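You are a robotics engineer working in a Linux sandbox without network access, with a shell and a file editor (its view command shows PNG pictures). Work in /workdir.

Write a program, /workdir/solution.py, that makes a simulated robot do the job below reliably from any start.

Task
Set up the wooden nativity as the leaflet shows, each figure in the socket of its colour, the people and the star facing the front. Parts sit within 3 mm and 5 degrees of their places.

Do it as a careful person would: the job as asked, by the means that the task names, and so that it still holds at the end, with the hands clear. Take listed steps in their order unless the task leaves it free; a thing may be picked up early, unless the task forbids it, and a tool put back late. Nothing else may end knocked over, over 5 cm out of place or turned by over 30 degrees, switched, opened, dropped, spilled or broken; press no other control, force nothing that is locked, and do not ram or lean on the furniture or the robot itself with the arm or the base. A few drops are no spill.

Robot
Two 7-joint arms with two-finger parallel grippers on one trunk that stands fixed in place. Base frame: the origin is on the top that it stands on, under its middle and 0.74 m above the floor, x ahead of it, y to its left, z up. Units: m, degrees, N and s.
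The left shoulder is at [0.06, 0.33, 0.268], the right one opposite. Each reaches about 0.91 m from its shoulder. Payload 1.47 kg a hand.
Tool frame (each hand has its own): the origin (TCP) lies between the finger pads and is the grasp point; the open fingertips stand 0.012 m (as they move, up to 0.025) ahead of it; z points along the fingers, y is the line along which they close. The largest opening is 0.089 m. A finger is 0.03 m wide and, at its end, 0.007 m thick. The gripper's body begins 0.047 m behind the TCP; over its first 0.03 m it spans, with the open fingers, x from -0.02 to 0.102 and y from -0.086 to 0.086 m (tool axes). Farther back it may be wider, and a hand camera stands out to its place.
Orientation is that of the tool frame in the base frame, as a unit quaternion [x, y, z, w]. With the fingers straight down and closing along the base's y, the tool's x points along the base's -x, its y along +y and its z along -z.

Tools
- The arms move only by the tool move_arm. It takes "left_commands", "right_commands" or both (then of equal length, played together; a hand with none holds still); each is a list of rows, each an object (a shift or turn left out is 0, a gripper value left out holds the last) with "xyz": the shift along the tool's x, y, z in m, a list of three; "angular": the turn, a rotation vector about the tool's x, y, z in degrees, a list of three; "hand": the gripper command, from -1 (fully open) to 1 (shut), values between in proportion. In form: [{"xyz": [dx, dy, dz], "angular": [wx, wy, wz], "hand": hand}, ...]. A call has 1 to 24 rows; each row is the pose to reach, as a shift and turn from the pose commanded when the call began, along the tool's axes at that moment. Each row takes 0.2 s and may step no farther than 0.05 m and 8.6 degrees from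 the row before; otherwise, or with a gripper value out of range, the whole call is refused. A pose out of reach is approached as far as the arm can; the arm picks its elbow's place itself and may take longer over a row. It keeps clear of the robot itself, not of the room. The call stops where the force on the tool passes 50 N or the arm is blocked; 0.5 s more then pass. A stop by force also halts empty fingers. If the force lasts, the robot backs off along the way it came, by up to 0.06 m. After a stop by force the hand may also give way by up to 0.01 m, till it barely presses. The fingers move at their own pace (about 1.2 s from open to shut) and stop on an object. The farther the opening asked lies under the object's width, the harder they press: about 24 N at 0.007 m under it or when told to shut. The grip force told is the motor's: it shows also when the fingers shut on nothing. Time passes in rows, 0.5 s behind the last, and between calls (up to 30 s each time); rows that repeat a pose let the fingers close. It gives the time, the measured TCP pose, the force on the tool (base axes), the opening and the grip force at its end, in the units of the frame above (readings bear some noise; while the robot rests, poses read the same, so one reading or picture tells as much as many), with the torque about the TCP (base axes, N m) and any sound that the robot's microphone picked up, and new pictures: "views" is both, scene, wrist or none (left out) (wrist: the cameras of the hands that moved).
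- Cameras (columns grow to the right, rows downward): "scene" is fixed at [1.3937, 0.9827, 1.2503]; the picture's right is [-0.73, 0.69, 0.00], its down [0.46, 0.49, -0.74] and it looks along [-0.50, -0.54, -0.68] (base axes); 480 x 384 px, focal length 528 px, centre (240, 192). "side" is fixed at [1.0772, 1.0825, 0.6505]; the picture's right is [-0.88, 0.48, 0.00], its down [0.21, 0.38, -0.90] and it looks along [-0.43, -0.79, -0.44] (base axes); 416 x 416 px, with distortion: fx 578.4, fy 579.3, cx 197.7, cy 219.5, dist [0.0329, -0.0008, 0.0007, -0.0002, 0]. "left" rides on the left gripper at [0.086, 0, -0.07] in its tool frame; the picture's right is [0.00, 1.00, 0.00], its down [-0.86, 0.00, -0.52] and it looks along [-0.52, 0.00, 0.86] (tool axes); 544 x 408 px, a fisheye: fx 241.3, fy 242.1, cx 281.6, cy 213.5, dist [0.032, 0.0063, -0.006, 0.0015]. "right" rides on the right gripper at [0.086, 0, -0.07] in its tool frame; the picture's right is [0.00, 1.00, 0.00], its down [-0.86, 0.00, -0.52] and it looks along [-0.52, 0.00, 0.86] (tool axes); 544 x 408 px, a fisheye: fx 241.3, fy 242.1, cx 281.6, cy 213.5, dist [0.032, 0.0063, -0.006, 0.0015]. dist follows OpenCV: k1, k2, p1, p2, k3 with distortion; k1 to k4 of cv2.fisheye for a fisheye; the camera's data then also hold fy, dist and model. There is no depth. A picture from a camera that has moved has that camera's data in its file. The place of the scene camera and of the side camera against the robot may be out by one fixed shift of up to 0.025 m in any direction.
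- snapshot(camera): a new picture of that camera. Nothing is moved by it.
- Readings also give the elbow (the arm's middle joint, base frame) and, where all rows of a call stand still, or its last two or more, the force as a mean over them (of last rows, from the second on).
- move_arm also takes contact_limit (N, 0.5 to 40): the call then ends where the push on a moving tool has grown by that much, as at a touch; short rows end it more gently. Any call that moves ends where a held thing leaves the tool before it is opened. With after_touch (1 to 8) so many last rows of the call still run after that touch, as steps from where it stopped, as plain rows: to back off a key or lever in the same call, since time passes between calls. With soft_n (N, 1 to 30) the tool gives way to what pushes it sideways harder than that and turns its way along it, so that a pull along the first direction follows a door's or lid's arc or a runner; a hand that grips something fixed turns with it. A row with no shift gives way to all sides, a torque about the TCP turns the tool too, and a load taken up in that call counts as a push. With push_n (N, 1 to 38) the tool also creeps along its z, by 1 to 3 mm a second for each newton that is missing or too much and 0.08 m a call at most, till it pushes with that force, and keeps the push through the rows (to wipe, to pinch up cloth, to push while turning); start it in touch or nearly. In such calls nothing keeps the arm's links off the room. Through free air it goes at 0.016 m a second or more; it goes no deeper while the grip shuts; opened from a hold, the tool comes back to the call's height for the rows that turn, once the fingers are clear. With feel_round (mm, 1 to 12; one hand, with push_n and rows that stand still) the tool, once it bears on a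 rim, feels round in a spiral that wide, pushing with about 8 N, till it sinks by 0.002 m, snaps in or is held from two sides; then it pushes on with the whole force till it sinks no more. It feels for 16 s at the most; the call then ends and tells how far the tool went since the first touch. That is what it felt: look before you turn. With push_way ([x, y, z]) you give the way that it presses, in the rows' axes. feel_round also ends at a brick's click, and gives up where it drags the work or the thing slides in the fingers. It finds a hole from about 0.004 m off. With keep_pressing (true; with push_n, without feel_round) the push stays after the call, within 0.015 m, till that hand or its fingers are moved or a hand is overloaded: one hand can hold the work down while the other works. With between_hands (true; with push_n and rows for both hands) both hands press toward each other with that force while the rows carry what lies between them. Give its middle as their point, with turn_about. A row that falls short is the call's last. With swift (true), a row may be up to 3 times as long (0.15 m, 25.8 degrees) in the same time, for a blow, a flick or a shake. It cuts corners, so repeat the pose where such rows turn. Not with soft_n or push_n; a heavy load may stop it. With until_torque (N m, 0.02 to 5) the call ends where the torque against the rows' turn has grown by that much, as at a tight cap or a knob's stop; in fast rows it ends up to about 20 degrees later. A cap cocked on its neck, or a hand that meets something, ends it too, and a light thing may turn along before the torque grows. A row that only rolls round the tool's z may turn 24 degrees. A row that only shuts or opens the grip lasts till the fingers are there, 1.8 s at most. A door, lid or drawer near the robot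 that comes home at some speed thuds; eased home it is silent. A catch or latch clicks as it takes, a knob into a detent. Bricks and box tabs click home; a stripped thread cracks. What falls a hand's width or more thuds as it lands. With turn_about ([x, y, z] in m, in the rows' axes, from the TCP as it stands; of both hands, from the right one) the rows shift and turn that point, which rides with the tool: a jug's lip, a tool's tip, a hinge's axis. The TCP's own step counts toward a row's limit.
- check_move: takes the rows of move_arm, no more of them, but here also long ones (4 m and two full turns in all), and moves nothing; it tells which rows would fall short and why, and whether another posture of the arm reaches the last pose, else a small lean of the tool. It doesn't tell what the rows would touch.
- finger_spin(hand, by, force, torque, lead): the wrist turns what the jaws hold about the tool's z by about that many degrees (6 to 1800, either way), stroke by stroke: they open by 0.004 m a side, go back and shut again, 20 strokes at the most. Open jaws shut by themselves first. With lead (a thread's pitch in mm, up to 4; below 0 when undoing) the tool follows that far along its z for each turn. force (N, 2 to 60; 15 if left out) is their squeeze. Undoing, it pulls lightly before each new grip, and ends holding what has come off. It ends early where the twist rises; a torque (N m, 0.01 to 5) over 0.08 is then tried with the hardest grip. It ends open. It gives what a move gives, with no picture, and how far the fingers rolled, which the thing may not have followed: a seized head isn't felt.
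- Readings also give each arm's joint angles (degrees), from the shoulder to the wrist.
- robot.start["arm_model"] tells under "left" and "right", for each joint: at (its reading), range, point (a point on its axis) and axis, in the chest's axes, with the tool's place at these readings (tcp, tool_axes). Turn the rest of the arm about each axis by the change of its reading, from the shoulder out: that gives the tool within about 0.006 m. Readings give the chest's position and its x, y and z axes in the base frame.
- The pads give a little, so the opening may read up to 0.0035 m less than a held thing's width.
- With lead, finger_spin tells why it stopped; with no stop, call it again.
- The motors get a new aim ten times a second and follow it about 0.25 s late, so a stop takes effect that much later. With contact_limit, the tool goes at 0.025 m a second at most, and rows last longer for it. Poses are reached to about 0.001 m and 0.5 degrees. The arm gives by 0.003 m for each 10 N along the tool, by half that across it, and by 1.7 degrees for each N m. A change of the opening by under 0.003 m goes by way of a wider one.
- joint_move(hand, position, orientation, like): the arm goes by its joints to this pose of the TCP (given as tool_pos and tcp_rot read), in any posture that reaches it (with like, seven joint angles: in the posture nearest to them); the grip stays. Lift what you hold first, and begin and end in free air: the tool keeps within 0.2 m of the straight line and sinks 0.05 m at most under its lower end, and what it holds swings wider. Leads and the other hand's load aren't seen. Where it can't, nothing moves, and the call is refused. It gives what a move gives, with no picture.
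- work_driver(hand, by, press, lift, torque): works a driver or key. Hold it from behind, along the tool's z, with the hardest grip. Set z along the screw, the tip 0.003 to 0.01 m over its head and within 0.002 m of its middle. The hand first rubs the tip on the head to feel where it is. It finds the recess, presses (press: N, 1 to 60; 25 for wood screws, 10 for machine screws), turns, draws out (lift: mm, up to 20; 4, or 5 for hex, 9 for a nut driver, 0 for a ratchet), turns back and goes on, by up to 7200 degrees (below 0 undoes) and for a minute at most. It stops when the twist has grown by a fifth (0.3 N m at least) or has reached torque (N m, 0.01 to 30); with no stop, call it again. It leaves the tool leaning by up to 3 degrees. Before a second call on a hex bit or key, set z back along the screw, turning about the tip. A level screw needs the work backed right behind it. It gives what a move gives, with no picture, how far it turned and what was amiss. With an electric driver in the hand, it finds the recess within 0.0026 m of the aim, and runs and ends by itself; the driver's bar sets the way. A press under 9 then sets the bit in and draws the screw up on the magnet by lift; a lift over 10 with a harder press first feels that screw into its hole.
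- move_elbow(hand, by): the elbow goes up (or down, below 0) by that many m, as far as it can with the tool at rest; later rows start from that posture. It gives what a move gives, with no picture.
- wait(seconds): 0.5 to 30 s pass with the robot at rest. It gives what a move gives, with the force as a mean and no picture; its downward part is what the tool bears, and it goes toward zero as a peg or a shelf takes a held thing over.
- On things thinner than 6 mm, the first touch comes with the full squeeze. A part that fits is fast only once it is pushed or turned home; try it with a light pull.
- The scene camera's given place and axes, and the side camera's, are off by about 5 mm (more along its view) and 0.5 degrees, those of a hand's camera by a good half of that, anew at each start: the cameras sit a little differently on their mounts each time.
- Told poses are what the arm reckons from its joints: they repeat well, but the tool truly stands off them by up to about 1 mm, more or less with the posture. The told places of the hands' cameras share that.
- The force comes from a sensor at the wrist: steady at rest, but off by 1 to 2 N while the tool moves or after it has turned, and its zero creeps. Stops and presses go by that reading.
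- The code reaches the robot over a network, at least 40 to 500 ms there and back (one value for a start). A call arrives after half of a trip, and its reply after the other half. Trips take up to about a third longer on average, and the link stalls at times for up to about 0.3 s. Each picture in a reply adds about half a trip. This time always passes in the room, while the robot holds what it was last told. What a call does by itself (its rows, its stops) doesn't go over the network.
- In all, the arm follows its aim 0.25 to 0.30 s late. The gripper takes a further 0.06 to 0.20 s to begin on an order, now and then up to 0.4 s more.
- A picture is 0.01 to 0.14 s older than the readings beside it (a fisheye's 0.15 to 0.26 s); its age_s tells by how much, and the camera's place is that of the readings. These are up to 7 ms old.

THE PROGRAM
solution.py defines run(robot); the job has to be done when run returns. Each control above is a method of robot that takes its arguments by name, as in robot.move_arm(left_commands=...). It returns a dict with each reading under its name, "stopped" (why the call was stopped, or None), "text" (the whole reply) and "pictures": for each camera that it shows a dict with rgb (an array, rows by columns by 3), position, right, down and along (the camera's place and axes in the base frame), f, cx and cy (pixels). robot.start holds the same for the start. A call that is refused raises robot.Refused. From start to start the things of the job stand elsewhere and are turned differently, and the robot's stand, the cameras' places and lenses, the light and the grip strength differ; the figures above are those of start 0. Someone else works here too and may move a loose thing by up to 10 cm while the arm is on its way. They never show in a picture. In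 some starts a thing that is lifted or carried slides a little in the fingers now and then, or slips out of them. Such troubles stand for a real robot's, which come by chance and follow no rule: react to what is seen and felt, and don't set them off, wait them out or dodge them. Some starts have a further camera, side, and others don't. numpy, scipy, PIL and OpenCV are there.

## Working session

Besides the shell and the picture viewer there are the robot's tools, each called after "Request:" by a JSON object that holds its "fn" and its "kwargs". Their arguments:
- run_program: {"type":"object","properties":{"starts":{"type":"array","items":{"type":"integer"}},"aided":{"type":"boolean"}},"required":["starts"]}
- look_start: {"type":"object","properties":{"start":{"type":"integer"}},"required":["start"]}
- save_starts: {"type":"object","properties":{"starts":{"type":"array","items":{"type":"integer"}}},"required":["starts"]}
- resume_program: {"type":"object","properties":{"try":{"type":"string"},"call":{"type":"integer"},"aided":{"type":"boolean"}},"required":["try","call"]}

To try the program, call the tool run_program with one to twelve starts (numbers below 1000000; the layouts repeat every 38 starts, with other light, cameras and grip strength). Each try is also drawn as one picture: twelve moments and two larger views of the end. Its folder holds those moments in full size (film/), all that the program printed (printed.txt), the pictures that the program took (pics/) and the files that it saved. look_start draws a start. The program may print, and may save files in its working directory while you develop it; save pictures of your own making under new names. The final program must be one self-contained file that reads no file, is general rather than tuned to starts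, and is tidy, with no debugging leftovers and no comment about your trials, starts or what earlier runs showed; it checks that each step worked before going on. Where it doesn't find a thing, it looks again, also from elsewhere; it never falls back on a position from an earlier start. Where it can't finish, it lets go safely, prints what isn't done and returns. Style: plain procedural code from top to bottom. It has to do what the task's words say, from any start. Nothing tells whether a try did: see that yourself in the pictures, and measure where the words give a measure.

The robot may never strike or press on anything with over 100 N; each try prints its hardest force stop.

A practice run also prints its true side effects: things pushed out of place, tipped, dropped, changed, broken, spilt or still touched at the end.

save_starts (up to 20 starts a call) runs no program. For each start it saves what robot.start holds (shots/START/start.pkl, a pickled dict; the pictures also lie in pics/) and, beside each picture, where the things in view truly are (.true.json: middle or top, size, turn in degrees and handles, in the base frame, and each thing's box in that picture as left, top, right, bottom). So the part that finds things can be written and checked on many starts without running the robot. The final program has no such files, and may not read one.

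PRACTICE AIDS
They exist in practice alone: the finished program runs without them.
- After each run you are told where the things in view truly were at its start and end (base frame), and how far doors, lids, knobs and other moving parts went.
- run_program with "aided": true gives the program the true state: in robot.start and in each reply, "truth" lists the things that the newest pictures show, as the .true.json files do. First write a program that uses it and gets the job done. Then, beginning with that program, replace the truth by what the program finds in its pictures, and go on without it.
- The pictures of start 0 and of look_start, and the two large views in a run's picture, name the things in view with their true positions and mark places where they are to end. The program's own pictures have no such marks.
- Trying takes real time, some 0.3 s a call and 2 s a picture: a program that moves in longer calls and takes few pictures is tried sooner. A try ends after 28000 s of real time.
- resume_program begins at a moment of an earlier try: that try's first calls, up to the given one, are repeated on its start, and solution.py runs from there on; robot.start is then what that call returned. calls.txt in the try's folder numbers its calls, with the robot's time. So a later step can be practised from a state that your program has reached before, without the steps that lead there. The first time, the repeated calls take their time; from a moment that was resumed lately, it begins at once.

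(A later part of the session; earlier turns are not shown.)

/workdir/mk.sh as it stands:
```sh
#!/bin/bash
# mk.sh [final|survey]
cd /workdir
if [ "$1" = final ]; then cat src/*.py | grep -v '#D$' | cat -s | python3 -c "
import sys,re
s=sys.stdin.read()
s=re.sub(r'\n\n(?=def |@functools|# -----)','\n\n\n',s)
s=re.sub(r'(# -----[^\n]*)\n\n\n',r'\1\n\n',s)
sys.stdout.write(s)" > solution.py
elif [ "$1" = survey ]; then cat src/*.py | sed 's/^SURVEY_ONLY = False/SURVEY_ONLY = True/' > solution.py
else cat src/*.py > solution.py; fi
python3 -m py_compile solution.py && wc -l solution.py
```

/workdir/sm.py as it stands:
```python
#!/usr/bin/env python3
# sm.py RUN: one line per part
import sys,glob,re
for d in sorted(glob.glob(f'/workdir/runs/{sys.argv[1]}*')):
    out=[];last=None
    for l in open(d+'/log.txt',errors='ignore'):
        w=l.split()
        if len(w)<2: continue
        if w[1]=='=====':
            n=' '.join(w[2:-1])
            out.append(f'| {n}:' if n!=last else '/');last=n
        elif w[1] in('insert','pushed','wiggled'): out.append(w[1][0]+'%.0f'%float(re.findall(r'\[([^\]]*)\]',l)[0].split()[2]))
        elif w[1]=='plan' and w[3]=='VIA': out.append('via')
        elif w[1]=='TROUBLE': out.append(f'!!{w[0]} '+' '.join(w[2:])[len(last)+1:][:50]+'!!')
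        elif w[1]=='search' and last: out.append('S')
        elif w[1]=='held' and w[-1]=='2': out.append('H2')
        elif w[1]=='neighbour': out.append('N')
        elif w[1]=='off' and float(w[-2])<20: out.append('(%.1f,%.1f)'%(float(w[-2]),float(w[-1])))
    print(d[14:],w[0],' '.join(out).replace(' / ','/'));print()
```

```bash
cd /workdir && cat src/80_work.py
```

```text
# ---------------------------------------------------------------- handling the parts

def mind_neighbours(job, part, view):
    """Check that the loose things round a part are still where they were."""
    for other in job.parts:
        if (other is not part and other.pose is not None and not on_plinth(job, other.pose)
                and gap(other.pose, part.pose)[0] < 170 + other.shape.radius):
            found = fit(other.shape, other.pose, [view], (2, 2, 0.01, 0, 0, 0.01), in_the_way(job, other))
            if found.count > 60 and found.support < 0.25:
                note(job, "  neighbour", other.name, found.support, found.count)  #D
                found = search(job, other, [view], around(other.pose, 150))
                other.pose = found.pose if found else other.pose


def pick_up(job, part, plan):
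    arm, grip = plan.arm, plan.grip
    make_way(job, arm)
    travel(job, arm, tool_path(part, part.pose, grip))
    set_fingers(job, arm, way_in(part, part.pose, grip)[0][1])
    view = look(job, arm)
    if on_plinth(job, part.pose):
        see_plinth(job, view)
    found = see_again(job, part, view)
    if not found.there or gap(found.pose, part.pose, part.shape.middle)[0] > 6:
        raise RuntimeError("it is no longer where it was")
    if found.plain > 25:
        part.pose = found.pose
    else:
        part.pose = shift(*found.pose[:3, 3] - part.pose[:3, 3]) @ part.pose
    mind_neighbours(job, part, view)
    tools, openings = zip(*way_in(part, part.pose, grip))
    if gap(arm.tool, tools[0])[1] > 12 or crowding(part, part.pose, grip, surroundings(job, part), -1) == np.inf:
        raise RuntimeError("the way to it is no longer free")

    glide(job, arm, tools[:1])
    if glide(job, arm, tools[1:4], 5, contact_limit=5) and gap(arm.tool, tools[3])[0] > 2.5:
        raise RuntimeError("the fingers met something")
    aside, _, deeper = (inverse(tools[3]) @ arm.tool)[:3, 3]
    set_fingers(job, arm, 0)
    note(job, "  shut", arm.opening, aside, deeper, arm.force)  #D
    glide(job, arm, tools[4:], 3.5)
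    if part.kind == "roof": note(job, "  scoop", arm.opening, arm.force)  #D
    if not grip.width - 4 < arm.opening < grip.width + 4:
        set_fingers(job, arm, max(openings[0], arm.opening + 6))
        raise RuntimeError("the fingers did not get hold of it")
    taken = grip.pose @ shift(aside, -OFF_CENTRE, deeper)
    arm.load, arm.grip = part, Record(**{**vars(grip), "pose": taken, "taken": taken})
    arm.grip.in_doubt = tilt(part.pose) > 2.5
    if tilt(part.pose) < 2 and not on_plinth(job, part.pose):
        job.vacated.append(part.pose[:3, 3])
    clear = lifted(part, part.pose, grip)
    if glide(job, arm, [between(arm.tool, clear, 0.3)], 7) or glide(job, arm, [clear], 15):
        raise RuntimeError("it did not come up")
    note(job, "  lifted", arm.opening, arm.force)  #D


def view_from_aside(job, arm, own_views):
    """The other hand's view of what this one holds, brought into line with the plinth."""
    part, side = arm.load, heading(job.arms[OTHER[arm.hand]].points[0] * (8, 1, 0))
    if own_views:
        side = heading(arm.tool[:3, 1] * (arm.tool[:3, 1] @ bearing(side)))
    view = look_at(job, moved(part.pose, part.shape.middle), side, 210, -30 if own_views else 0)
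    see_plinth(job, view, trust_plinth=bool(own_views))
    return view


def fit_load(job, arm, views):
    """Two fits of a held part: as it was taken, and as it may have slid and swung between the pads."""
    part, others = arm.load, in_the_way(job, arm.load) + [(hand_shape(arm.grip.width), arm.tool)]
    pads, taken = arm.tool @ shift(z=15), arm.tool @ inverse(arm.grip.taken)
    firm = fit(part.shape, taken, views, (0.3, 0.06, 0.1, 0.03, 0.2, 0.03), others, pads, (5, 3, 2))
    play = (3, 0.7, 4, 0.2, 3, 0.2) if part.kind == "roof" else (0.4 * len(views) ** 3, 0.06, 3, 0.03, 6, 0.03)
    if arm.grip.in_doubt and len(views) > 1:
        play = (3, 0.5, 3, 1, 6, 1)
    starts = [nudged(taken, pads, (0, 0, 0, 0, swing * 300 / part.shape.radius, 0)) for swing in range(-2, 3)]
    starts = [shift(z=-slide) @ start for slide in (-3, 2, 7, 12, 18) for start in starts]
    slid = max((fit(part.shape, start, views, play, others, pads, (8, 4, 2)) for start in starts + [taken]),
               key=lambda found: (found.support - 0.25) * found.count)
    note(job, "  held", firm.change, firm.support, round(firm.count), "| slid", (inverse(pads) @ slid.pose @ inverse(taken) @ pads)[:3, 3], turn_between(taken, slid.pose) @ pads[:3, :3], slid.support, len(views))  #D
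    if firm.support < 0.35:
        firm.pose = taken
    return firm, slid


def see_load(job, arm, thorough=False):
    """Measure the plinth, and how the held part sits in the fingers; in doubt, also from aside."""
    part, grip, views = arm.load, arm.grip, []
    if arm.opening < grip.width - 4:
        raise RuntimeError("it has slipped out")
    if part.kind != "roof":
        views.append(look(job, arm))
        see_plinth(job, views[0])
        firm, slid = fit_load(job, arm, views)
        part.pose = firm.pose
        thorough |= slid.support > firm.support + 0.1 and sum(gap(slid.pose, firm.pose)) > 2.5
    if thorough or grip.in_doubt or not views:
        firm, slid = fit_load(job, arm, views + [view_from_aside(job, arm, views)])
        part.pose = slid.pose if slid.support > max(firm.support + 0.03 * len(views), 0.36) else firm.pose
        grip.taken, grip.in_doubt = inverse(part.pose) @ arm.tool, False
    grip.pose = inverse(part.pose) @ arm.tool


def put_down(job, part, plan):
    arm = plan.arm

    def goal():
        return places(job, part)[plan.number] if plan.final else plan.goal

    def over(above):
        return shift(z=above) @ way_in(part, goal(), arm.grip)[-1][0]

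    def height():
        return part.pose[2, 3] - goal()[2, 3]

    for _ in range(3):
        travel(job, arm, tool_path(part, goal(), arm.grip)[::-1])
        see_load(job, arm)
        if gap(arm.tool, lifted(part, goal(), arm.grip))[0] < 15:
            break
    depth = part.depth if plan.final else 0
    if glide(job, arm, [lifted(part, goal(), arm.grip), over(depth + 8)], 5, contact_limit=5):
        raise RuntimeError("it met something")
    for attempt, aside in enumerate([(0, 0)] * 3 + list(ring(0, 0, 2, 6))):
        if attempt < 3:
            see_load(job, arm, thorough=attempt > 0)
        glide(job, arm, [shift(*aside) @ over(above) for above in (depth + 3, -0.3)], 1.5, contact_limit=4)
        note(job, "  insert", attempt, (inverse(goal()) @ part.pose)[:3, 3], turn_between(goal(), part.pose), arm.force)  #D
        if height() < 1.5 or not plan.final:
            break
        for wiggle in (False, True, False):
            if height() > 1.5:
                press_down(job, arm, wiggle)
                note(job, "  wiggled" if wiggle else "  pushed", (inverse(goal()) @ part.pose)[:3, 3], turn_between(goal(), part.pose), arm.force)  #D
        if height() < (2 if attempt < 2 else max(depth - 4, 2)):
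            glide(job, arm, [shift(z=1.5) @ arm.tool])
            break
        glide(job, arm, [shift(z=max(depth + 8 - height(), 5)) @ arm.tool], 5)
    else:
        raise RuntimeError("it does not go in")
    let_go(job, arm, goal())


def let_go(job, arm, pose):
    """Open the fingers round a part that has been set down in this pose, and draw them away."""
    part = arm.load
    steps = way_in(part, part.pose, arm.grip)[::-1]
    arm.load, part.pose = None, pose
    set_fingers(job, arm, steps[0][1])
    for opening, stage in itertools.groupby(steps[1:], key=lambda step: step[1]):
        glide(job, arm, [tool for tool, _ in stage], 11, opening)


def set_aside(job, arm):
    """Put a held part down in a free spot, or failing that on whatever is under it."""
    part, room = arm.load, surroundings(job, arm.load)
    stands = free_stands(job, part) + free_stands(job, part, lying=True)
    for pose in sorted(stands, key=lambda pose: sum(gap(pose, part.pose)) + 10 * tilt(pose)):
        if (arm.opening > arm.grip.width - 4 and crowding(part, pose, arm.grip, room) < np.inf
                and best_posture(arm, tool_path(part, pose, arm.grip), room) is not None):
            try:
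                return put_down(job, part, Record(arm=arm, goal=pose, final=False))
            except (RuntimeError, job.robot.Refused):
                break
    if arm.opening > 1:
        glide(job, arm, [shift(z=-arm.tool[2, 3]) @ arm.tool], 3, contact_limit=3)
        let_go(job, arm, part.pose)


def back_off(job):
    """After a mishap: get the hands clear, with nothing in them."""
    for arm in job.arms.values():
        if arm.tool[2, 3] < 120:
            glide(job, arm, [shift(z=130 - arm.tool[2, 3]) @ arm.tool], 11)
        if arm.load and arm.opening > 1:
            set_aside(job, arm)
        if arm.load:
            arm.load.pose[2, 3], arm.load = 8, None


def is_in_place(job, part):
    distance, angle = off_its_place(job, part)
    note(job, "  off", part.name, distance, angle)  #D
    return distance < 3 and angle < 3


def set_up(job, part, look_first=False):
    """Bring a part to its place and see that it is there; tell whether that worked."""
    troubled = True
    for attempt in range(10):
        try:
            note(job, "=====", part.name, attempt)  #D
            if troubled:
                back_off(job)
            if job.plinth_in_doubt:
                find_plinth_again(job)
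            troubled = False
            if attempt or look_first or part.kind in MARKED or part.pose is None or tilt(part.pose) > 1:
                locate(job, part)
            if is_in_place(job, part):
                return True
            plan = plan_for(job, part)
            note(job, "  plan", plan.arm.hand, "final" if plan.final else "VIA%.0f" % tilt(plan.goal), plan.grip.width, plan.grip.pose[:3, 3], plan.grip.pose[:3, 2], plan.grip.pose[:3, 0], job.info[0], job.info[1], np.array(job.info[2]))  #D
            pick_up(job, part, plan)
            if part.name in DROP and not part.mishaps: drop(job, part, plan)  #D
            put_down(job, part, plan)
        except (RuntimeError, job.robot.Refused) as trouble:
            note(job, "  TROUBLE", part.name, trouble)  #D
            print(f"{part.name}: {trouble}")
            part.mishaps, troubled = part.mishaps + 1, True
            if part.mishaps > MAX_TROUBLES: return False  #D
    return False


def drop(job, part, plan):  #D
    arm, random = plan.arm, np.random.default_rng(int(job.time * 10))  #D
    if random.random() < 0.5: travel(job, arm, tool_path(part, plan.goal, arm.grip)[::-1])  #D
    glide(job, arm, [about(arm.tool[:3, 3], bearing(random.uniform(0, 360)) * 20) @ arm.tool])  #D
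    set_fingers(job, arm, 60); set_fingers(job, arm, 0)  #D


def out_of_place(job, parts):
    """Those of some parts that two last looks at the whole show not to be in their places."""
    plinth = job.things["plinth"]
    views = []
    for side in (-25, 25):
        views.append(look_at(job, moved(plinth.pose, (0, 10, 70)), heading(-plinth.pose[:3, 1]) + side, 260, -30))
        see_plinth(job, views[-1], trust_plinth=len(views) > 1)
    fits = [fit(part.shape, part.pose, views, (0.3, 0.3, 0.3, 0, 0, 0.3), in_the_way(job, part)) for part in parts]
    note(job, "last look", *[f"{p.name[:8]} {f.support:.2f}/{f.count:.0f}" for p, f in zip(parts, fits)])  #D
    return [part for part, found in zip(parts, fits) if found.count > 60 and found.support < 0.35]


def run(robot):
    import pickle; first = pickle.load(open(f"/workdir/runs/{RESUME[0]}/first.pkl", "rb")) if RESUME else {k: v for k, v in robot.start.items() if k != "pictures"}  #D
    pickle.dump(first, open("first.pkl", "wb")); globals()["make_arm"] = functools.partial(lambda f, start, hand: f(first, hand), make_arm)  #D
    job = Record(robot=robot, arms={hand: make_arm(robot.start, hand) for hand in HANDS}, things={},
                 parts=[], vacated=[], plinth_in_doubt=False, shapes=all_shapes(), random=np.random.default_rng(0))
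    take_readings(job, robot.start)
    for name, kind, place, depth, under in STEPS:
        part = add_thing(job, name, kind, 28 if kind == "roof" else 8)
        part.place, part.depth, part.under, part.mishaps = place, depth, under, 0
        job.parts.append(part)
    if RESUME: restore(job, states_of(RESUME[0])[RESUME[1]]); take_readings(job, robot.start)  #D
    if RESUME: globals()["survey"] = lambda job: None  #D
    undone = list(job.parts)
    try:
        survey(job)
        pickle.dump(({n: t.pose for n, t in job.things.items()}, {h: a.mount for h, a in job.arms.items()}), open("survey.pkl", "wb"))  #D
        if SURVEY_ONLY: return  #D
        for again in (False, True):
            for part in list(undone):
                if ONLY and part.name not in ONLY: undone.remove(part); continue  #D
                if not any(other.name in part.under for other in undone) and set_up(job, part, again):
                    undone.remove(part)
            undone += out_of_place(job, [part for part in job.parts if part not in undone])
            undone.sort(key=job.parts.index)
            if ONLY or DROP: break  #D
    except (RuntimeError, robot.Refused) as trouble:
        print("Stopped:", trouble)
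    try:
        back_off(job)
        for arm in job.arms.values():
            make_way(job, arm)
    except (RuntimeError, robot.Refused) as trouble:
        print("The hands could not be taken aside:", trouble)
    print("Not done: " + ", ".join(part.name for part in undone) if undone else "The nativity is set up.")
```

```bash
cd /workdir && cat src/70_plan.py src/60_look.py
```

```text
# ---------------------------------------------------------------- choosing grips

# Where each kind can be pinched: the point, how far the fingertips go past it, the width there,
# the sides that the hand's camera may be on, and how much less good that grip is.
ALL_ROUND, ACROSS_X, ACROSS_Y = range(0, 360, 15), (90, 270), (0, 180)
PINCHES = {
    **{name: [((0, 0, 28), 10, 24.2, ALL_ROUND, 0)] for name in PEOPLE},
    **{name: [((x, 0, 32), 10, 14, ACROSS_Y, 0)] for name, x in (("ox", -1), ("donkey", 1), ("llama", 1))},
    "manger": [((0, 0, 23), 7, 24, ACROSS_X, 0), ((0, 0, 23), 7, 38, ACROSS_Y, 0.5)],
    "baby": [((0, 0, 9.3), 3, 16, ACROSS_X, 0), ((0, 0, 9.3), 3, 32, ACROSS_Y, 3)],
    "fence": [((0, 0, 48), 12, 8, ACROSS_Y, 0)],
    "wall": [((0, 0, 84), 16, 8, ACROSS_Y, 0)],
    "post": [((0, 0, 76), 14, 16, ALL_ROUND, 0)],
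    "gable": [((0, 0, 28), 12, 14, ACROSS_Y, 0)],
    "star": [((0, 0, 29), 7, 5, ACROSS_Y, 0)]}
# Further pinches, for a part that has fallen or is hemmed in.
SPARE_PINCHES = {
    **{name: [((0, 0, 16), 10, 24.2, ALL_ROUND, 1)] for name in PEOPLE},
    **{name: [((x, y, 35), 8, width, ACROSS_X, 1) for y in (-3, 3)] + [((0, 0, 6), 6, 42, ACROSS_X, 1),
                                                                      ((0, 0, 6), 6, 18, ACROSS_Y, 1)]
       for name, x, width in (("ox", 2.4, 45.8), ("donkey", -3.3, 45.7), ("llama", -2.2, 35.4))},
    "manger": [((x, 0, z), 8, 38, ACROSS_Y, 0) for x in (-6, 6) for z in (7, 22)]
              + [((0, y, z), 8, 24, ACROSS_X, 0) for y in (-11, 11) for z in (7, 22)],
    "baby": [((x, 0, z), 3, 31.2, ACROSS_Y, 1) for x in (-3, 3) for z in (5, 9.3)],
    "fence": [((0, y, 42), 5, 56, ACROSS_X, 1) for y in (-2, 2)] + [((0, 0, 9), 9, 8, ACROSS_Y, 1)],
    "wall": [((x, 0, z), 16, 8, ACROSS_Y, 2) for x in (-66, 66) for z in (49, 84)],
    "post": [((0, 0, z), 7, 16, ALL_ROUND, 1) for z in (10, 48)] + [((0, 0, 108), 7, 6, ALL_ROUND, 3)],
    "gable": [((0, 0, 48), 6, 5.6, ALL_ROUND, 2)] + [((x, 0, 18), 10, 14, ACROSS_Y, 2) for x in (-30, 30)],
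    "star": [((0, 0, 8), 6, 16.6, ALL_ROUND, 0), ((0, 0, 33.3), 4, 29.5, ACROSS_X, 2)]}
ABOVE = 65
DETOUR = 3
SCOOP = Record(depth=16, slope=36, lift=36, wide=28, narrow=13)


@functools.cache
def grips_of(kind, spare):
    """The ways to hold a kind of part: the tool's pose in the part's frame, the width, and a cost."""
    if kind == "roof":
        return roof_grips()
    grips = []
    for point, depth, width, sides, cost in PINCHES[kind] + SPARE_PINCHES[kind] * spare:
        spots = list(itertools.product((0, -8, 8), (depth, depth / 2))) + [(-11.5, 3), (11.5, 3)] * spare
        for side, lean, (aside, past) in itertools.product(sides, range(-180, 180, 15), spots):
            pose = tool_pose(point, side, lean) @ shift(aside, 0, past - fingertip(width))
            grips.append(Record(pose=pose, width=width, cost=cost + (aside / 8) ** 2 + 2 * (1 - past / depth)))
    return grips


def roof_grips():
    """The roof is wider than the hand opens, so it is pinched by its rim, with the hand lying flat."""
    spots, grips = np.mgrid[-97.5:98, -46.5:47, :1].reshape(3, -1).T, []
    for angle, aside in itertools.product(range(0, 360, 15), range(-98, 99, 7)):
        ahead, across = bearing(angle), bearing(angle + 90)
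        reaches = spots[abs(spots @ across - aside) < 15] @ ahead
        area = (reaches < reaches.min(initial=200) + SCOOP.depth).sum()
        if area > 220:
            rim = (reaches.min() - 0.5) * ahead + aside * across
            for way in (1, -1):
                pose = shift(*rim + 3 * UP + (SCOOP.depth - fingertip(6)) * ahead)
                pose[:3, :3] = np.c_[way * across, way * UP, ahead]
                grips.append(Record(pose=pose, width=6, cost=abs(aside) / 25 + (480 - area) / 120, rim=rim,
                                    length=(spots @ ahead).max() - reaches.min()))
    return grips


def way_in(part, pose, grip):
    """The poses of the tool, each with its opening, that lead into a grip on a part in this pose.

    The fingers shut at the fourth.  Those that follow, if any, bring the hand level.
    """
    tool = pose @ grip.pose
    if part.kind != "roof":
        way = unit(UP - tool[2, 1] * tool[:3, 1] - tool[2, 1] ** 2 * tool[:3, 2])
        return [(shift(*way * back) @ tool, grip.width + 9) for back in (ABOVE, 40, 20, 0)]
    if pose[2, 3] > 60:
        return [(tool @ shift(z=-back), SCOOP.narrow) for back in (40, 27, 14, 0)]
    # Near the table the hand has to slope: one finger goes under the rim and tips the roof up.
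    ahead = unit(grip.pose[:3, 2] * (1, 1, 0))
    axis, steps = np.cross(UP, ahead), []
    for share, under in ((0, 2), (0.33, 0), (0.67, 0), (1, 0)):
        opening = SCOOP.wide + share ** 2 * (SCOOP.narrow - SCOOP.wide)
        tipped = about(grip.rim + grip.length * ahead, axis * share * np.degrees(SCOOP.lift / (grip.length + 15)))
        sloped = about(grip.rim, axis * (1 - share) * SCOOP.slope)
        steps.append((pose @ tipped @ sloped @ shift(z=(opening - 6) / 2 - under) @ grip.pose, opening))
    return [(shift(z=up) @ steps[0][0] @ shift(z=-back), SCOOP.wide) for up, back in ((30, 35), (0, 35), (0, 15))] + steps


def lifted(part, pose, grip):
    """The tool's pose with the part held clear above this pose."""
    return shift(z=40 if part.kind == "roof" else ABOVE) @ way_in(part, pose, grip)[-1][0]


def effort(arm, tools):
    """How awkward poses of the tool are for an arm; infinite where they are out of its reach."""
    lean = np.degrees(np.arccos(np.clip(-tools[..., 2, 2], -1, 1)))
    spans = tools[..., :3, 3] - arm.points[1]
    backwards = -(unit(spans * (1, 1, 0)) * tools[..., :3, 0]).sum(-1)
    reach = stretch(arm, tools)
    cost = lean / 20 + (lean / 70) ** 4 + abs(spans[..., 1]) / 400 + np.maximum(backwards + 0.3, 0) + np.maximum(reach - 590, 0) / 15
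    return np.where((reach < 640) & (tools[..., 1, 3] * SIDE[arm.hand] > -270), cost, np.inf)


def crowding(part, pose, grip, room, margin=1.5):
    """How tight it is for the hand on its way into a grip; infinite where it would touch."""
    own = Record(cloud=moved(pose, part.shape.cloud), slabs=[])
    floor, least = own.cloud[:, 2].min() * (own.cloud[:, 2].min() < 10), 8
    for tool, opening in way_in(part, pose, grip)[::-1]:
        boxes = hand_boxes(opening)
        apart, above = box_clearance(tool, boxes, room)
        beside, height = box_clearance(tool, boxes, own)
        if min(apart, above + 0.5, height - floor + 0.5) < margin or (beside < 2 and part.kind != "roof"):
            return np.inf
        least = min(least, apart)
    return (8 - least) / 2


def tool_path(part, pose, grip):
    return [tool for tool, _ in way_in(part, pose, grip)] + [lifted(part, pose, grip)]


def guessed_costs(job, pose, grips, room, steepest):
    """For each arm and grip: the least that it can cost on a part in this pose."""
    tools = pose @ np.array([grip.pose for grip in grips])
    widths = np.array([grip.width for grip in grips])
    tips = tools[:, :3, 3] + tools[:, :3, 2] * fingertip(widths + 9)[:, None]
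    lowest = tips[:, 2] - 15 * abs(tools[:, 2, 0]) - (widths / 2 + 11) * abs(tools[:, 2, 1]) * (widths > 9)
    fit_for_use = (tools[:, 2, 2] < steepest) & (lowest > ground(room, tips, rim=-20))
    costs = np.where(fit_for_use, [grip.cost / 2 + 1 for grip in grips], np.inf)
    return np.concatenate([costs + effort(arm, shift(z=ABOVE) @ tools) for arm in job.arms.values()])


def first_move(job, part, goals, stands, spare):
    """The first move of the easiest way to one of some goals, directly or by way of one stand.

    costs holds, for each pose, what each arm's grips cost there.  These begin as guesses, and only
    those on the way that looks easiest are worked out, till that way has no guess left in it.
    """
    room, poses, grips = surroundings(job, part), [part.pose] + goals + stands, grips_of(part.kind, spare)
    costs = np.array([guessed_costs(job, pose, grips, room, 0.1 if spare or part.kind == "roof" else -0.45)
                      + gap(part.pose, pose)[1] / 180 + gap(goals[0], pose)[0] / (100 if spare else 400)
                      for pose in poses], np.float32)
    costs += job.random.random(costs.shape[1]) * max(part.mishaps - 1, 0)
    ends = 1 + len(goals)
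    useful = np.isfinite(costs[:ends]).any(0)
    choices = list(itertools.compress(itertools.product(job.arms.values(), grips), useful))
    costs, known = costs[:, useful], set()
    while choices and len(known) < 12000:
        last = costs[1:ends].min(0)
        choice, total = (costs[0] + last).argmin(), (costs[0] + last).min()
        way = [(0, choice), (1 + costs[1:ends, choice].argmin(), choice)]
        if stands and total > costs[0].min() + last.min() + DETOUR:
            there, onward = costs[0] + costs[ends:], costs[ends:] + last
            totals = there.min(1) + onward.min(1) + DETOUR
            if totals.min() < total:
                stand, total = totals.argmin(), totals.min()
                choice, second = there[stand].argmin(), onward[stand].argmin()
                way = [(0, choice), (1 + costs[1:ends, second].argmin(), second),
                       (ends + stand, second), (ends + stand, choice)]
        if total == np.inf:
            break
        if known.issuperset(way):
            (arm, grip), end = choices[choice], way[-1][0]
            job.info = len(known), total, [crowding(part, poses[p], choices[c][1], room) for p, c in way]  #D
            return Record(arm=arm, grip=grip, goal=poses[end], number=end - 1)
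        pose, choice = next(step for step in way if step not in known)
        known.add((pose, choice))
        arm, grip = choices[choice]
        costs[pose, choice] += crowding(part, poses[pose], grip, room) - 1
        if costs[pose, choice] < np.inf and best_posture(arm, tool_path(part, poses[pose], grip), room) is None:
            costs[pose, choice] = np.inf
    return None


def free_stands(job, part, lying=False):
    """Free poses in which a part can be left for a while; the roof has to jut out over an edge."""
    room, plinth = surroundings(job, part), job.things["plinth"].pose
    spots, step = list(moved(plinth, FREE_SPOTS)) + job.vacated, 45
    if part.kind == "roof":
        spots, step = np.r_[moved(plinth, PLINTH_EDGE_SPOTS), moved(job.things["rack"].pose, RACK_SPOTS)], 15
    rests = [np.eye(4)]
    if lying:
        rolls = (90, 270) if part.kind in ("manger", "baby") else (0, 180)
        rests = [turn(x=90) @ turn(z=roll) @ shift(*-part.shape.middle) for roll in rolls]
        rests = [shift(z=-moved(rest, part.shape.solid)[..., 2].min()) @ rest for rest in rests]
    poses = [shift(*spot) @ turn(z=yaw) @ rest for spot in spots for yaw in range(0, 360, step) for rest in rests]
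    gaps = [box_clearance(pose, load_box(part.shape), room) for pose in poses]
    return [pose for pose, (apart, above) in zip(poses, gaps) if apart > 8 and above > -2]


def plan_for(job, part):
    """How to take a part to its place, or else to where it can be gripped anew."""
    goals, stands = places(job, part), free_stands(job, part)
    plan = (not is_fallen(part.pose) and first_move(job, part, goals, stands, spare=False)
            or first_move(job, part, goals + stands, [], spare=True)
            or first_move(job, part, goals + stands, free_stands(job, part, lying=True)[:60], spare=True))
    if not plan:
        raise RuntimeError("there is no grip for it")
    plan.final = plan.number < len(goals)
    return plan


# ---------------------------------------------------------------- looking

def look(job, arm):
    picture = job.robot.snapshot(camera=arm.hand)["pictures"][arm.hand]
    return make_view(picture, arm.mount, arm.opening, arm.gains)


def look_from(job, arm, poses, wide=True):
    """Views from those of some poses that the arm can get to; wide takes the fingers out of the way."""
    views = []
    for pose in poses:
        route = find_route(job, arm, [pose])
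        if route:
            travel(job, arm, [pose], route)
            if wide and arm.opening < 80 and min(box_clearance(pose, hand_boxes(WIDEST), surroundings(job))) > 20:
                set_fingers(job, arm, WIDEST)
            views.append(look(job, arm))
    return views


def look_at(job, point, side, distance, best_lean=0, wide=True):
    """A view of a point, with a free hand, from as near to this side of it as can be done."""
    options = []
    for swing, (lean, dip), farther in itertools.product(
            (0, -20, 20, -45, 45, -75, 75, -120, 120), ((0, 0), (-30, 0), (-20, 0), (-10, -4), (20, 6), (35, 6)), (0, 25, 60, 130)):
        tool = tool_pose(point, side + swing, lean)
        tool = tool @ shift(*-moved(CAMERA @ turn(x=-dip), (0, 0, distance + farther)))
        cost = abs(swing) / 15 + farther / 50 + abs(lean - best_lean) / 5
        options += [(cost + effort(arm, tool) + 1.5 * arm.parked, arm, tool)
                    for arm in job.arms.values() if not arm.load]
    room = surroundings(job)
    for cost, arm, tool in sorted(options, key=lambda option: option[0]):
        if (cost < np.inf and min(box_clearance(tool, hand_boxes(arm.opening), room)) > 14
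                and best_posture(arm, [tool], room) is not None):
            make_way(job, arm)
            for view in look_from(job, arm, [tool], wide):
                return view
    raise RuntimeError("there is nowhere to look from")


def survey_views(job, arm):
    """Views of all of the table on one arm's side."""
    side = SIDE[arm.hand]
    return look_from(job, arm, [tool_pose((x, y * side, z), yaw * side) for x, y, z, yaw in (
        (570, 190, 200, -20), (600, 340, 180, 0), (540, 470, 200, 25), (430, 320, 200, 0), (380, 470, 200, 90))])


def add_thing(job, name, kind, level):
    job.things[name] = Record(name=name, kind=kind, shape=job.shapes[kind], level=level, pose=None)
    return job.things[name]


def update(job, thing, pose):
    """Note where a thing is now.  What stands on the plinth goes along, and the roof is first found on the rack."""
    if thing.kind == "roof" and pose is not None and job.things["rack"].pose is None:
        job.things["rack"].pose = shift(*pose[:2, 3]) @ turn(z=heading(pose[:3, 0]))
    if thing.kind == "plinth" and thing.pose is not None:
        for part in job.parts:
            if part.pose is not None and on_plinth(job, part.pose) and not is_held(job, part):
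                part.pose = pose @ inverse(thing.pose) @ part.pose
    thing.pose = pose


def is_held(job, thing):
    return any(arm.load is thing for arm in job.arms.values())


def on_plinth(job, pose):
    x, y, _ = moved(inverse(job.things["plinth"].pose), pose[:3, 3])
    return abs(x) < 160 and abs(y) < 95


def survey(job):
    """Find the plinth and the leaflet, set both cameras right on the plinth, and find the parts."""
    plinth, leaflet, _ = (add_thing(job, kind, kind, 0) for kind in ("plinth", "leaflet", "rack"))
    high = {hand: [] for hand in HANDS}
    for inward in (0, 70, -60):
        for hand, arm in job.arms.items():
            high[hand] += look_from(job, arm, [tool_pose((540, (300 - inward) * SIDE[hand], 260), 0), tool_pose(
                (510, (240 - inward) * SIDE[hand], 240), 35 * SIDE[hand], -18)])
            if plinth.pose is None and high[hand]:
                plinth.pose = search_plinth(high[hand][-2:])
        leaflet.pose = search_leaflet(leaflet.shape, high["left"], high["right"])
        note(job, "leaflet", leaflet.pose is not None and (leaflet.pose[:3, 3], heading(leaflet.pose[:3, 0])), search_leaflet.info[0])  #D
        note(job, "search plinth", plinth.pose is not None and (plinth.pose[:3, 3], heading(plinth.pose[:3, 0])), search_plinth.info)  #D
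        if plinth.pose is not None and leaflet.pose is not None:
            break
    else:
        raise RuntimeError("the plinth or the leaflet is not to be seen")

    views = []
    for hand in ("right", "left"):
        arm, side = job.arms[hand], SIDE[hand]
        make_way(job, arm)
        near = look_from(job, arm, [
            tool_pose(plinth.pose[:3, 3] + (x, y * side, z), yaw * side, lean) for x, y, z, yaw, lean in (
                (-10, 40, 200, 90, 10), (30, 60, 130, 45, -20), (10, 0, 170, 0, 0), (0, -10, 150, -90, 0))])
        if calibrate(arm, plinth, high[hand][:2] + near, in_the_way(job, plinth)) < 2:
            raise RuntimeError("the plinth is not to be seen well")
        note(job, "mount", hand, arm.rest[2], np.array(arm.rest[1]), abs(arm.rest[0]).max(1))  #D
        views += [make_view(high[hand][0].picture, arm.mount, arm.opening, arm.gains)] + survey_views(job, arm)

    doubtful = []
    if SURVEY_ONLY: return  #D
    for part in sorted(job.parts, key=lambda part: FIND_ORDER.index(part.kind)):
        found = search(job, part, views)
        update(job, part, found and found.pose)
        if not found or found.support < 0.56:
            doubtful.append((part, around(part.pose, 90) if found and found.support > 0.48 else TABLE))
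    for part, area in doubtful:
        found = search(job, part, views, area, fallen=True)
        update(job, part, found and found.pose)


def see_plinth(job, view, trust_plinth=False):
    """Make the plinth and this view of it agree, by correcting either the plinth's pose or the view's."""
    plinth = job.things["plinth"]
    level = shift(*plinth.pose[:2, 3]) @ turn(z=heading(plinth.pose[:3, 0]))
    found = fit(plinth.shape, level, [view], (2, 2, 0.8, 0.25, 0.25, 1), in_the_way(job, plinth),
                reaches=(8, 4, 2))
    note(job, "  plinth", found.change, found.support, round(found.count))  #D
    if found.count < 45:
        return
    if found.support < 0.3:
        job.plinth_in_doubt = True
        raise RuntimeError("the plinth is no longer where it was")
    if trust_plinth:
        view.pose = plinth.pose @ inverse(found.pose) @ view.pose
    else:
        update(job, plinth, found.pose)


def find_plinth_again(job):
    """Look for the plinth round where it was, by the sockets that still show."""
    plinth = job.things["plinth"]
    for side in (0, -50, 50):
        view = look_at(job, plinth.pose[:3, 3], heading(-plinth.pose[:3, 1]) + side, 300)
        former = plinth.pose
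        for pose in (former, search_plinth([view], least=0)):
            update(job, plinth, pose)
            found = fit(plinth.shape, pose, [view], (3, 3, 0, 0, 0, 2), in_the_way(job, plinth), reaches=(8, 4, 3))
            update(job, plinth, found.pose if found.support > 0.5 else former)
            if found.support > 0.5:
                job.plinth_in_doubt = False
                return
    raise RuntimeError("the plinth is not to be seen")


def around(pose, distance):
    return pose[0, 3] - distance, pose[0, 3] + distance, pose[1, 3] - distance, pose[1, 3] + distance


def places(job, part):
    """The poses in which a part is where the leaflet shows it."""
    plinth = job.things["plinth"].pose
    under = [job.things[name].pose[:3, 3] - moved(plinth, job.things[name].place) for name in part.under]
    place = shift(*np.mean(under or [np.zeros(3)], axis=0)[:2]) @ plinth @ shift(*part.place)
    return [place @ turn(z=yaw) for yaw in range(0, 360, LOOKS_THE_SAME_AFTER.get(part.kind, 360))]


def off_its_place(job, part):
    """How far a part is from its place, and how far it is turned against it."""
    distance, angle = min((gap(part.pose, place) for place in places(job, part)), key=lambda off: off[1])
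    return distance, tilt(part.pose) if part.kind == "post" else angle


def see_again(job, part, view):
    """Fit a part where it is believed to be; sure tells that it is there, and not raised or tilted."""
    found = refit(job, part, part.pose, [view], seated=off_its_place(job, part)[0] < 3)
    starts = [shift(z=height) @ part.pose for height in (6, 12)]
    starts += [shift(z=5) @ part.pose @ turn(*lean) for lean in ring(0, 0, min(12, 500 / part.shape.radius), 4)]
    askew = [fit(part.shape, start, [view], (1, 1, 3, 4, 4, 2), in_the_way(job, part)) for start in starts]
    rival = max([other.support for other in askew if sum(gap(other.pose, part.pose)) > 5], default=0)
    found.there = found.support > 0.42 and found.count > 30
    found.sure = found.there and found.support > max(0.5, rival + 0.04)
    note(job, "  see", part.name, found.pose[:3, 3] - part.pose[:3, 3], turn_between(part.pose, found.pose), "sup", found.support, round(found.count), "plain", found.plain, "rival", rival)  #D
    if found.plain < 3 or part.kind == "post":
        found.pose[:3, :3] = part.pose[:3, :3]
    return found


def hunt(job, part):
    """Find a part, standing or fallen, from several sides: first round where it was, then anywhere."""
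    for _ in range(3):
        views, found = [], None
        if part.pose is not None:
            middle, swing = moved(part.pose, part.shape.middle), job.random.uniform(-20, 20)
            for side in (-100, 0, 100):
                views.append(look_at(job, middle, side + swing, 150 + part.shape.radius, -20))
                if on_plinth(job, part.pose):
                    see_plinth(job, views[-1], trust_plinth=len(views) > 1)
            found = search(job, part, views, around(part.pose, 130 + part.shape.radius), fallen=True)
            if found and gap(found.pose, part.pose, part.shape.middle)[0] < 60:
                return update(job, part, found.pose)
        for arm in job.arms.values():
            if not found:
                make_way(job, arm)
                views += survey_views(job, arm)
                found = search(job, part, views, fallen=True)
        if not found:
            break
        part.pose = found.pose
    raise RuntimeError("it is not to be seen")


def locate(job, part):
    """Look closely at a part, till it is sure where it is and, if any side shows it, which way it faces."""
    views, swings, hunted = [], iter((120, -120, 60, -60, 180, 30)), part.pose is None or is_fallen(part.pose)
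    if hunted:
        hunt(job, part)
    while len(views) < 6 and not is_fallen(part.pose):
        middle = moved(part.pose, part.shape.middle)
        front = heading(-part.pose[:3, 1]) if part.kind in MARKED or on_plinth(job, part.pose) else 0
        if any(faces(view, middle, front) for view in views):
            front += next(swings)
        lean = -30 if part.kind in PEOPLE + ("manger", "baby", "star") else 0
        views.append(look_at(job, middle, front, max(140, 2 * part.shape.radius), lean, wide=False))
        if on_plinth(job, part.pose):
            see_plinth(job, views[-1])
        found = see_again(job, part, views[-1])
        if found.sure or (found.there and hunted):
            part.pose = found.pose
            if found.plain > 3:
                break
        elif not hunted:
            hunt(job, part)
            views, hunted = [], True


def faces(view, point, side):
    return unit((view.pose[:3, 3] - point) * (1, 1, 0)) @ bearing(side) > 0.9
```

```bash
cd /workdir && sed -i "s/w\[3\]=='VIA'/w[3].startswith('VIA')/" sm.py && cat src/50_arm.py && ./mk.sh
```

```text
# ---------------------------------------------------------------- the arms

def make_arm(start, hand):
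    """An arm's chain of joints, from the model that the robot gives at the start."""
    model, chest = start["arm_model"][hand], shift(*np.array(start["chest position"]) * 1000)
    chest[:3, :3] = np.transpose(start["chest axes"])
    points = moved(chest, np.array(model["point"]) * 1000)
    axes = unit(np.array(model["axis"]) @ chest[:3, :3].T)
    twists = np.zeros((7, 4, 4))
    twists[:, :3, :3] = np.cross(np.eye(3), axes[:, None])
    twists[:, :3, 3] = np.cross(points, axes)
    return Record(hand=hand, points=points, axes=axes, twists=twists, zero=np.array(model["at"]),
                  zero_tool=told_tool(start, hand), limits=np.transpose(model["range"]),
                  mount=np.eye(4), gains=np.ones(3), load=None, grip=None, parked=False)


def told_tool(reply, hand):
    pose = shift(*np.array(reply[hand + "_tool_pos"]) * 1000)
    pose[:3, :3] = Rotation.from_quat(reply[hand + "_tcp_rot"]).as_matrix()
    return pose


def take_readings(job, reply):
    """Note a reply's readings, and tell why the call stopped, if it did."""
    for hand, arm in job.arms.items():
        arm.tool, arm.joints = told_tool(reply, hand), np.array(reply[hand + "_joint angles"])
        arm.opening = reply[hand + "_grip_width"] * 1000
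        arm.force = np.array(reply[hand + "_wrist_force"])  #D
        if arm.load:
            arm.load.pose = arm.tool @ inverse(arm.grip.pose)
    job.time = reply["time"]  #D
    return reply["stopped"]


def arm_frames(arm, postures):
    """For each posture: the tool's pose, a point on each joint's axis, and these axes."""
    angles = np.radians(np.atleast_2d(postures) - arm.zero)[..., None, None]
    steps = np.eye(4) + np.sin(angles) * arm.twists + (1 - np.cos(angles)) * (arm.twists @ arm.twists)
    frames = np.stack(list(itertools.accumulate(steps.swapaxes(0, 1), np.matmul)), 1)
    points = (frames[..., :3, :3] @ arm.points[..., None])[..., 0] + frames[..., :3, 3]
    return frames[:, -1] @ arm.zero_tool, points, (frames[..., :3, :3] @ arm.axes[..., None])[..., 0]


def solve_postures(arm, goal, seeds, swivel=1.0):
    """The postures that reach a pose from these seeds, well inside the joints' ranges.

    With a small swivel the third joint, which swings the elbow sideways, stays near its seed.
    """
    postures, ease = np.array(np.atleast_2d(seeds), float), np.array([1, 1, swivel, 1, 1, 1, 1])
    for _ in range(30):
        tools, points, axes = arm_frames(arm, postures)
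        turns = Rotation.from_matrix(goal[:3, :3] @ tools[:, :3, :3].swapaxes(1, 2)).as_rotvec()
        misses = np.c_[goal[:3, 3] - tools[:, :3, 3], 300 * turns]
        if abs(misses).max() < 0.5:
            break
        slopes = np.dstack([np.cross(axes, tools[:, None, :3, 3] - points), 300 * axes]) * ease[:, None]
        pulls = np.linalg.solve(slopes.swapaxes(1, 2) @ slopes + 100 * np.eye(6), misses[..., None])
        steps = np.degrees(slopes @ pulls)[..., 0] * ease
        postures += steps / np.maximum(abs(steps).max(1, keepdims=True) / 30, 1)
    postures = (postures + 180) % 360 - 180
    good = (abs(misses).max(1) < 1) & (joint_margin(arm, postures) > 4)
    return postures[good]


def joint_margin(arm, postures):
    """How far the joints are from their stops, and the elbow from being stretched."""
    stops = np.minimum(postures - arm.limits[0], arm.limits[1] - postures).min(-1)
    return np.minimum(stops, postures[..., 3] - STRETCHED)


def stretch(arm, tools):
    """How far from the shoulder the wrist has to be, at the least, for these poses of the tool."""
    spans = arm.points[1] - tools[..., :3, 3] + 265 * tools[..., :3, 2]
    along = (spans * tools[..., :3, 2]).sum(-1)
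    return np.hypot(along, np.sqrt((spans ** 2).sum(-1) - along ** 2) - 76)


def best_posture(arm, goals, room):
    """An easy posture for the first of some poses from which the arm goes through them all, or None."""
    swing = heading(goals[0][:3, 3] - arm.points[0]) * np.sign(arm.axes[0, 2])
    seeds = [(swing, 20, swivel, 95, wrist, 65, 0) for swivel in (0, -30, 30, -60, 60)
             for wrist in ((0,) if goals[0][2, 2] < -0.8 else (0, -90, 90))]
    postures = solve_postures(arm, goals[0], seeds, swivel=0.05)
    strain = abs(postures[:, 2]) + 0.2 * abs(postures[:, 4]) - 3 * np.minimum(joint_margin(arm, postures), 20)
    for posture in postures[np.argsort(strain)]:
        path = [posture]
        for goal in goals[1:]:
            path += list(solve_postures(arm, goal, path[-1]))
        if len(path) == len(goals) and abs(path - posture).max() < 70 and arm_clearance(arm, path, room) > 8:
            return posture
    return None


# ---------------------------------------------------------------- keeping clear

def arm_balls(arm, postures):
    """Middles and radii of balls that hold the arm's links, from the upper arm to the wrist."""
    tools, points, _ = arm_frames(arm, postures)
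    wrist = [tools[:, :3, 3] - back * tools[:, :3, 2] for back in (265, 160)]
    links = [(points[:, 1], points[:, 3], (0.35, 0.5, 0.65, 0.8, 1), 68),
             (points[:, 3], points[:, 4], (0.2, 0.4, 0.55, 0.7, 0.85, 1), 58), (*wrist, (0, 0.3, 0.7, 1), 48)]
    balls = [(a + share * (b - a), radius) for a, b, shares, radius in links for share in shares]
    return np.stack([middle for middle, _ in balls], 1), np.array([radius for _, radius in balls])


def surroundings(job, without=None):
    """What the robot has to keep clear of: points on the things, and the slabs that they stand on."""
    things = [thing for thing in job.things.values() if thing.pose is not None and thing is not without]
    cloud = np.concatenate([moved(thing.pose, thing.shape.cloud) for thing in things
                            if thing.name not in ("plinth", "rack")] + [np.zeros((1, 3))])
    slabs = [(inverse(thing.pose), thing.pose[2, 3], slab)
             for thing in things for slab in SLABS.get(thing.name, ())]
    return Record(cloud=cloud, tree=cKDTree(cloud), slabs=slabs)


def ground(room, points, rim=4):
    """The height of the table, or of the slab that lies on it, under each point."""
    heights = np.zeros(np.shape(points)[:-1])
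    for back, level, (x0, x1, y0, y1, top) in room.slabs:
        x, y, _ = np.moveaxis(moved(back, points), -1, 0)
        over = (x > x0 - rim) & (x < x1 + rim) & (y > y0 - rim) & (y < y1 + rim)
        heights = np.maximum(heights, (top + level) * over)
    return heights


def arm_clearance(arm, postures, room):
    middles, radii = arm_balls(arm, postures)
    return (np.minimum(room.tree.query(middles)[0], middles[..., 2] - ground(room, middles)) - radii).min()


def box_clearance(pose, boxes, room):
    """How far boxes, given in the axes of a pose, are from the things and from the ground."""
    middles, halves = boxes
    points = moved(inverse(pose), room.cloud)
    near = ((points > (middles - halves).min(0) - 30) & (points < (middles + halves).max(0) + 30)).all(1)
    excess = abs(points[near, None] - middles) - halves
    apart = np.linalg.norm(np.maximum(excess, 0), axis=2) + np.minimum(excess.max(2), 0)
    corners = moved(pose, middles[:, None] + halves[:, None] * CORNERS)
    return apart.min(initial=30), (corners[..., 2] - ground(room, corners)).min()


def load_box(shape):
    return shape.middle[None], (shape.high - shape.middle)[None]


def swing_clearances(job, arm, first, last, room):
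    """The clearance of the arm, its hand and its load, all along a move by the joints."""
    postures = np.linspace(first, last, 2 + int(abs(last - first) @ (1, 1, 0.7, 0.7, 0.5, 0.5, 0.2) / 3))
    others, radii = arm_balls(job.arms[OTHER[arm.hand]], job.arms[OTHER[arm.hand]].joints)
    others, radii = np.r_[others[0], [moved(job.arms[OTHER[arm.hand]].tool, (20, 0, -60))]], np.r_[radii, 100]
    clearances = []
    for posture, tool in zip(postures, arm_frames(arm, postures)[0]):
        gaps = [*box_clearance(tool, hand_boxes(arm.opening), room), arm_clearance(arm, posture, room) + 12,
                (np.linalg.norm(others - moved(tool, (20, 0, -60)), axis=1) - radii).min() - 100]
        if arm.load:
            gaps += box_clearance(tool @ inverse(arm.grip.pose), load_box(arm.load.shape), room)
        clearances.append(min(gaps))
    return np.array(clearances)


# ---------------------------------------------------------------- moving

def row_to(arm, goal, opening=None):
    step = inverse(arm.tool) @ goal
    row = {"xyz": (step[:3, 3] / 1000).tolist(), "angular": turn_between(np.eye(4), step).tolist()}
    if opening is not None:
        row["hand"] = float(np.clip(1 - 2 * opening / WIDEST, -1, 1))
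    return row


def between(first, second, share):
    pose = turn(*share * turn_between(first, second)) @ first
    pose[:3, 3] = first[:3, 3] + share * (second[:3, 3] - first[:3, 3])
    return pose


def glide(job, arm, goals, pace=30.0, opening=None, rest=0, **limits):
    """Move in straight lines through some poses, pace mm a row; tell why it stopped, if it did."""
    path = [arm.tool]
    for goal in goals:
        first, (distance, angle) = path[-1], gap(path[-1], goal)
        count = int(max(distance / pace, angle / min(pace, 7))) + 1
        path += [between(first, goal, (i + 1) / count) for i in range(count)]
    path = path[1:] + path[-1:] * rest
    for first in range(0, len(path), 24):
        rows = [row_to(arm, pose, opening) for pose in path[first:first + 24]]
        stopped = take_readings(job, job.robot.move_arm(**{arm.hand + "_commands": rows}, **limits))
        if stopped or gap(arm.tool, path[first:first + 24][-1])[0] > 8:
            note(job, "  glide stopped", str(stopped)[:90], arm.force)  #D
            return stopped or "fell short"
    return None


def set_fingers(job, arm, opening):
    rows = [row_to(arm, arm.tool, opening)]
    take_readings(job, job.robot.move_arm(**{arm.hand + "_commands": rows}))


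def press_down(job, arm, wiggle):
    """Push lightly down on what the hand holds, either giving way sideways or going round in small rings."""
    rows, how = [row_to(arm, arm.tool)] * 9, {"push_n": 8, "soft_n": 2}
    if wiggle:
        rings = np.r_[ring(0, 0, 1.1, 8), ring(0, 0, 1.9, 12), np.zeros((3, 2))]
        rows, how = [row_to(arm, shift(*aside) @ arm.tool) for aside in rings], {"push_n": 4}
    take_readings(job, job.robot.move_arm(**{arm.hand + "_commands": rows}, **how,
                                          push_way=(-arm.tool[2, :3]).tolist()))


def raised_posture(arm, posture, height):
    """A posture with the tool as in this one but higher up, and drawn in where the reach needs it."""
    tool = arm_frames(arm, posture)[0][0]
    inward = unit((arm.points[0] - tool[:3, 3]) * (1, 1, 0))
    for drawn in (0, 40, 80, 130):
        goal = shift(*drawn * inward[:2], max(height - tool[2, 3], 0)) @ tool
        for found in solve_postures(arm, goal, posture, swivel=0.05):
            return found
    return posture


def find_route(job, arm, goals):
    """Postures that lead, over whatever stands in the way, to the first of some poses; or None."""
    room = surroundings(job, arm.load)
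    posture = best_posture(arm, goals, room)
    if posture is None:
        return None
    routes = [[]]
    for height in (150, 210, 280, 350):
        start, end = (raised_posture(arm, ends, height) for ends in (arm.joints, posture))
        routes += [[start], [end], [start, end]]
    routes += [[start, np.r_[UPRIGHT[:6], posture[6]], end]]
    best, best_spare = None, -10
    for route in routes:
        stops = [arm.joints] + route + [posture]
        gaps = np.concatenate([swing_clearances(job, arm, a, b, room) for a, b in zip(stops, stops[1:])])
        ramp = 3.0 * np.arange(len(gaps)) - 4
        spare = (gaps - np.minimum(22, np.minimum(gaps[0] + ramp, max(gaps[-1], 8) + ramp[::-1]))).min()
        if spare > best_spare and gaps.min() > min(gaps[0] - 2, 2):
            best, best_spare = stops[1:], spare
        if best_spare >= 0:
            break
    job.spare = best_spare  #D
    return best


def travel(job, arm, goals, route=None):
    """Go through free air to the first of some poses, in a posture that suits them all."""
    route = route or find_route(job, arm, goals)
    if route is None:
        raise RuntimeError("no way is free")
    arm.parked = False
    for stop in route:
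        tool = goals[0] if stop is route[-1] else arm_frames(arm, stop)[0][0]
        if stop is route[-1] or min(abs(stop - arm.joints).max(), abs(stop - route[-1]).max()) > 1:
            reply = job.robot.joint_move(
                hand=arm.hand, position=(tool[:3, 3] / 1000).tolist(), like=stop.tolist(),
                orientation=Rotation.from_matrix(tool[:3, :3]).as_quat().tolist())
            note(job, "  travel", arm.hand, tool[:3, 3].round(), stop.round(), round(abs(reply[arm.hand + "_joint angles"] - stop).max()), round(reply["time"] - job.time, 1), round(job.spare))  #D
            if take_readings(job, reply):
                raise RuntimeError("the arm was stopped: " + reply["stopped"])


def make_way(job, arm):
    """Take the other arm aside, unless it holds something."""
    other = job.arms[OTHER[arm.hand]]
    if not other.parked and not other.load:
        travel(job, other, [tool_pose((370, 470 * SIDE[other.hand], 290), 25 * SIDE[other.hand])])
        other.parked = True


1990 solution.py
```

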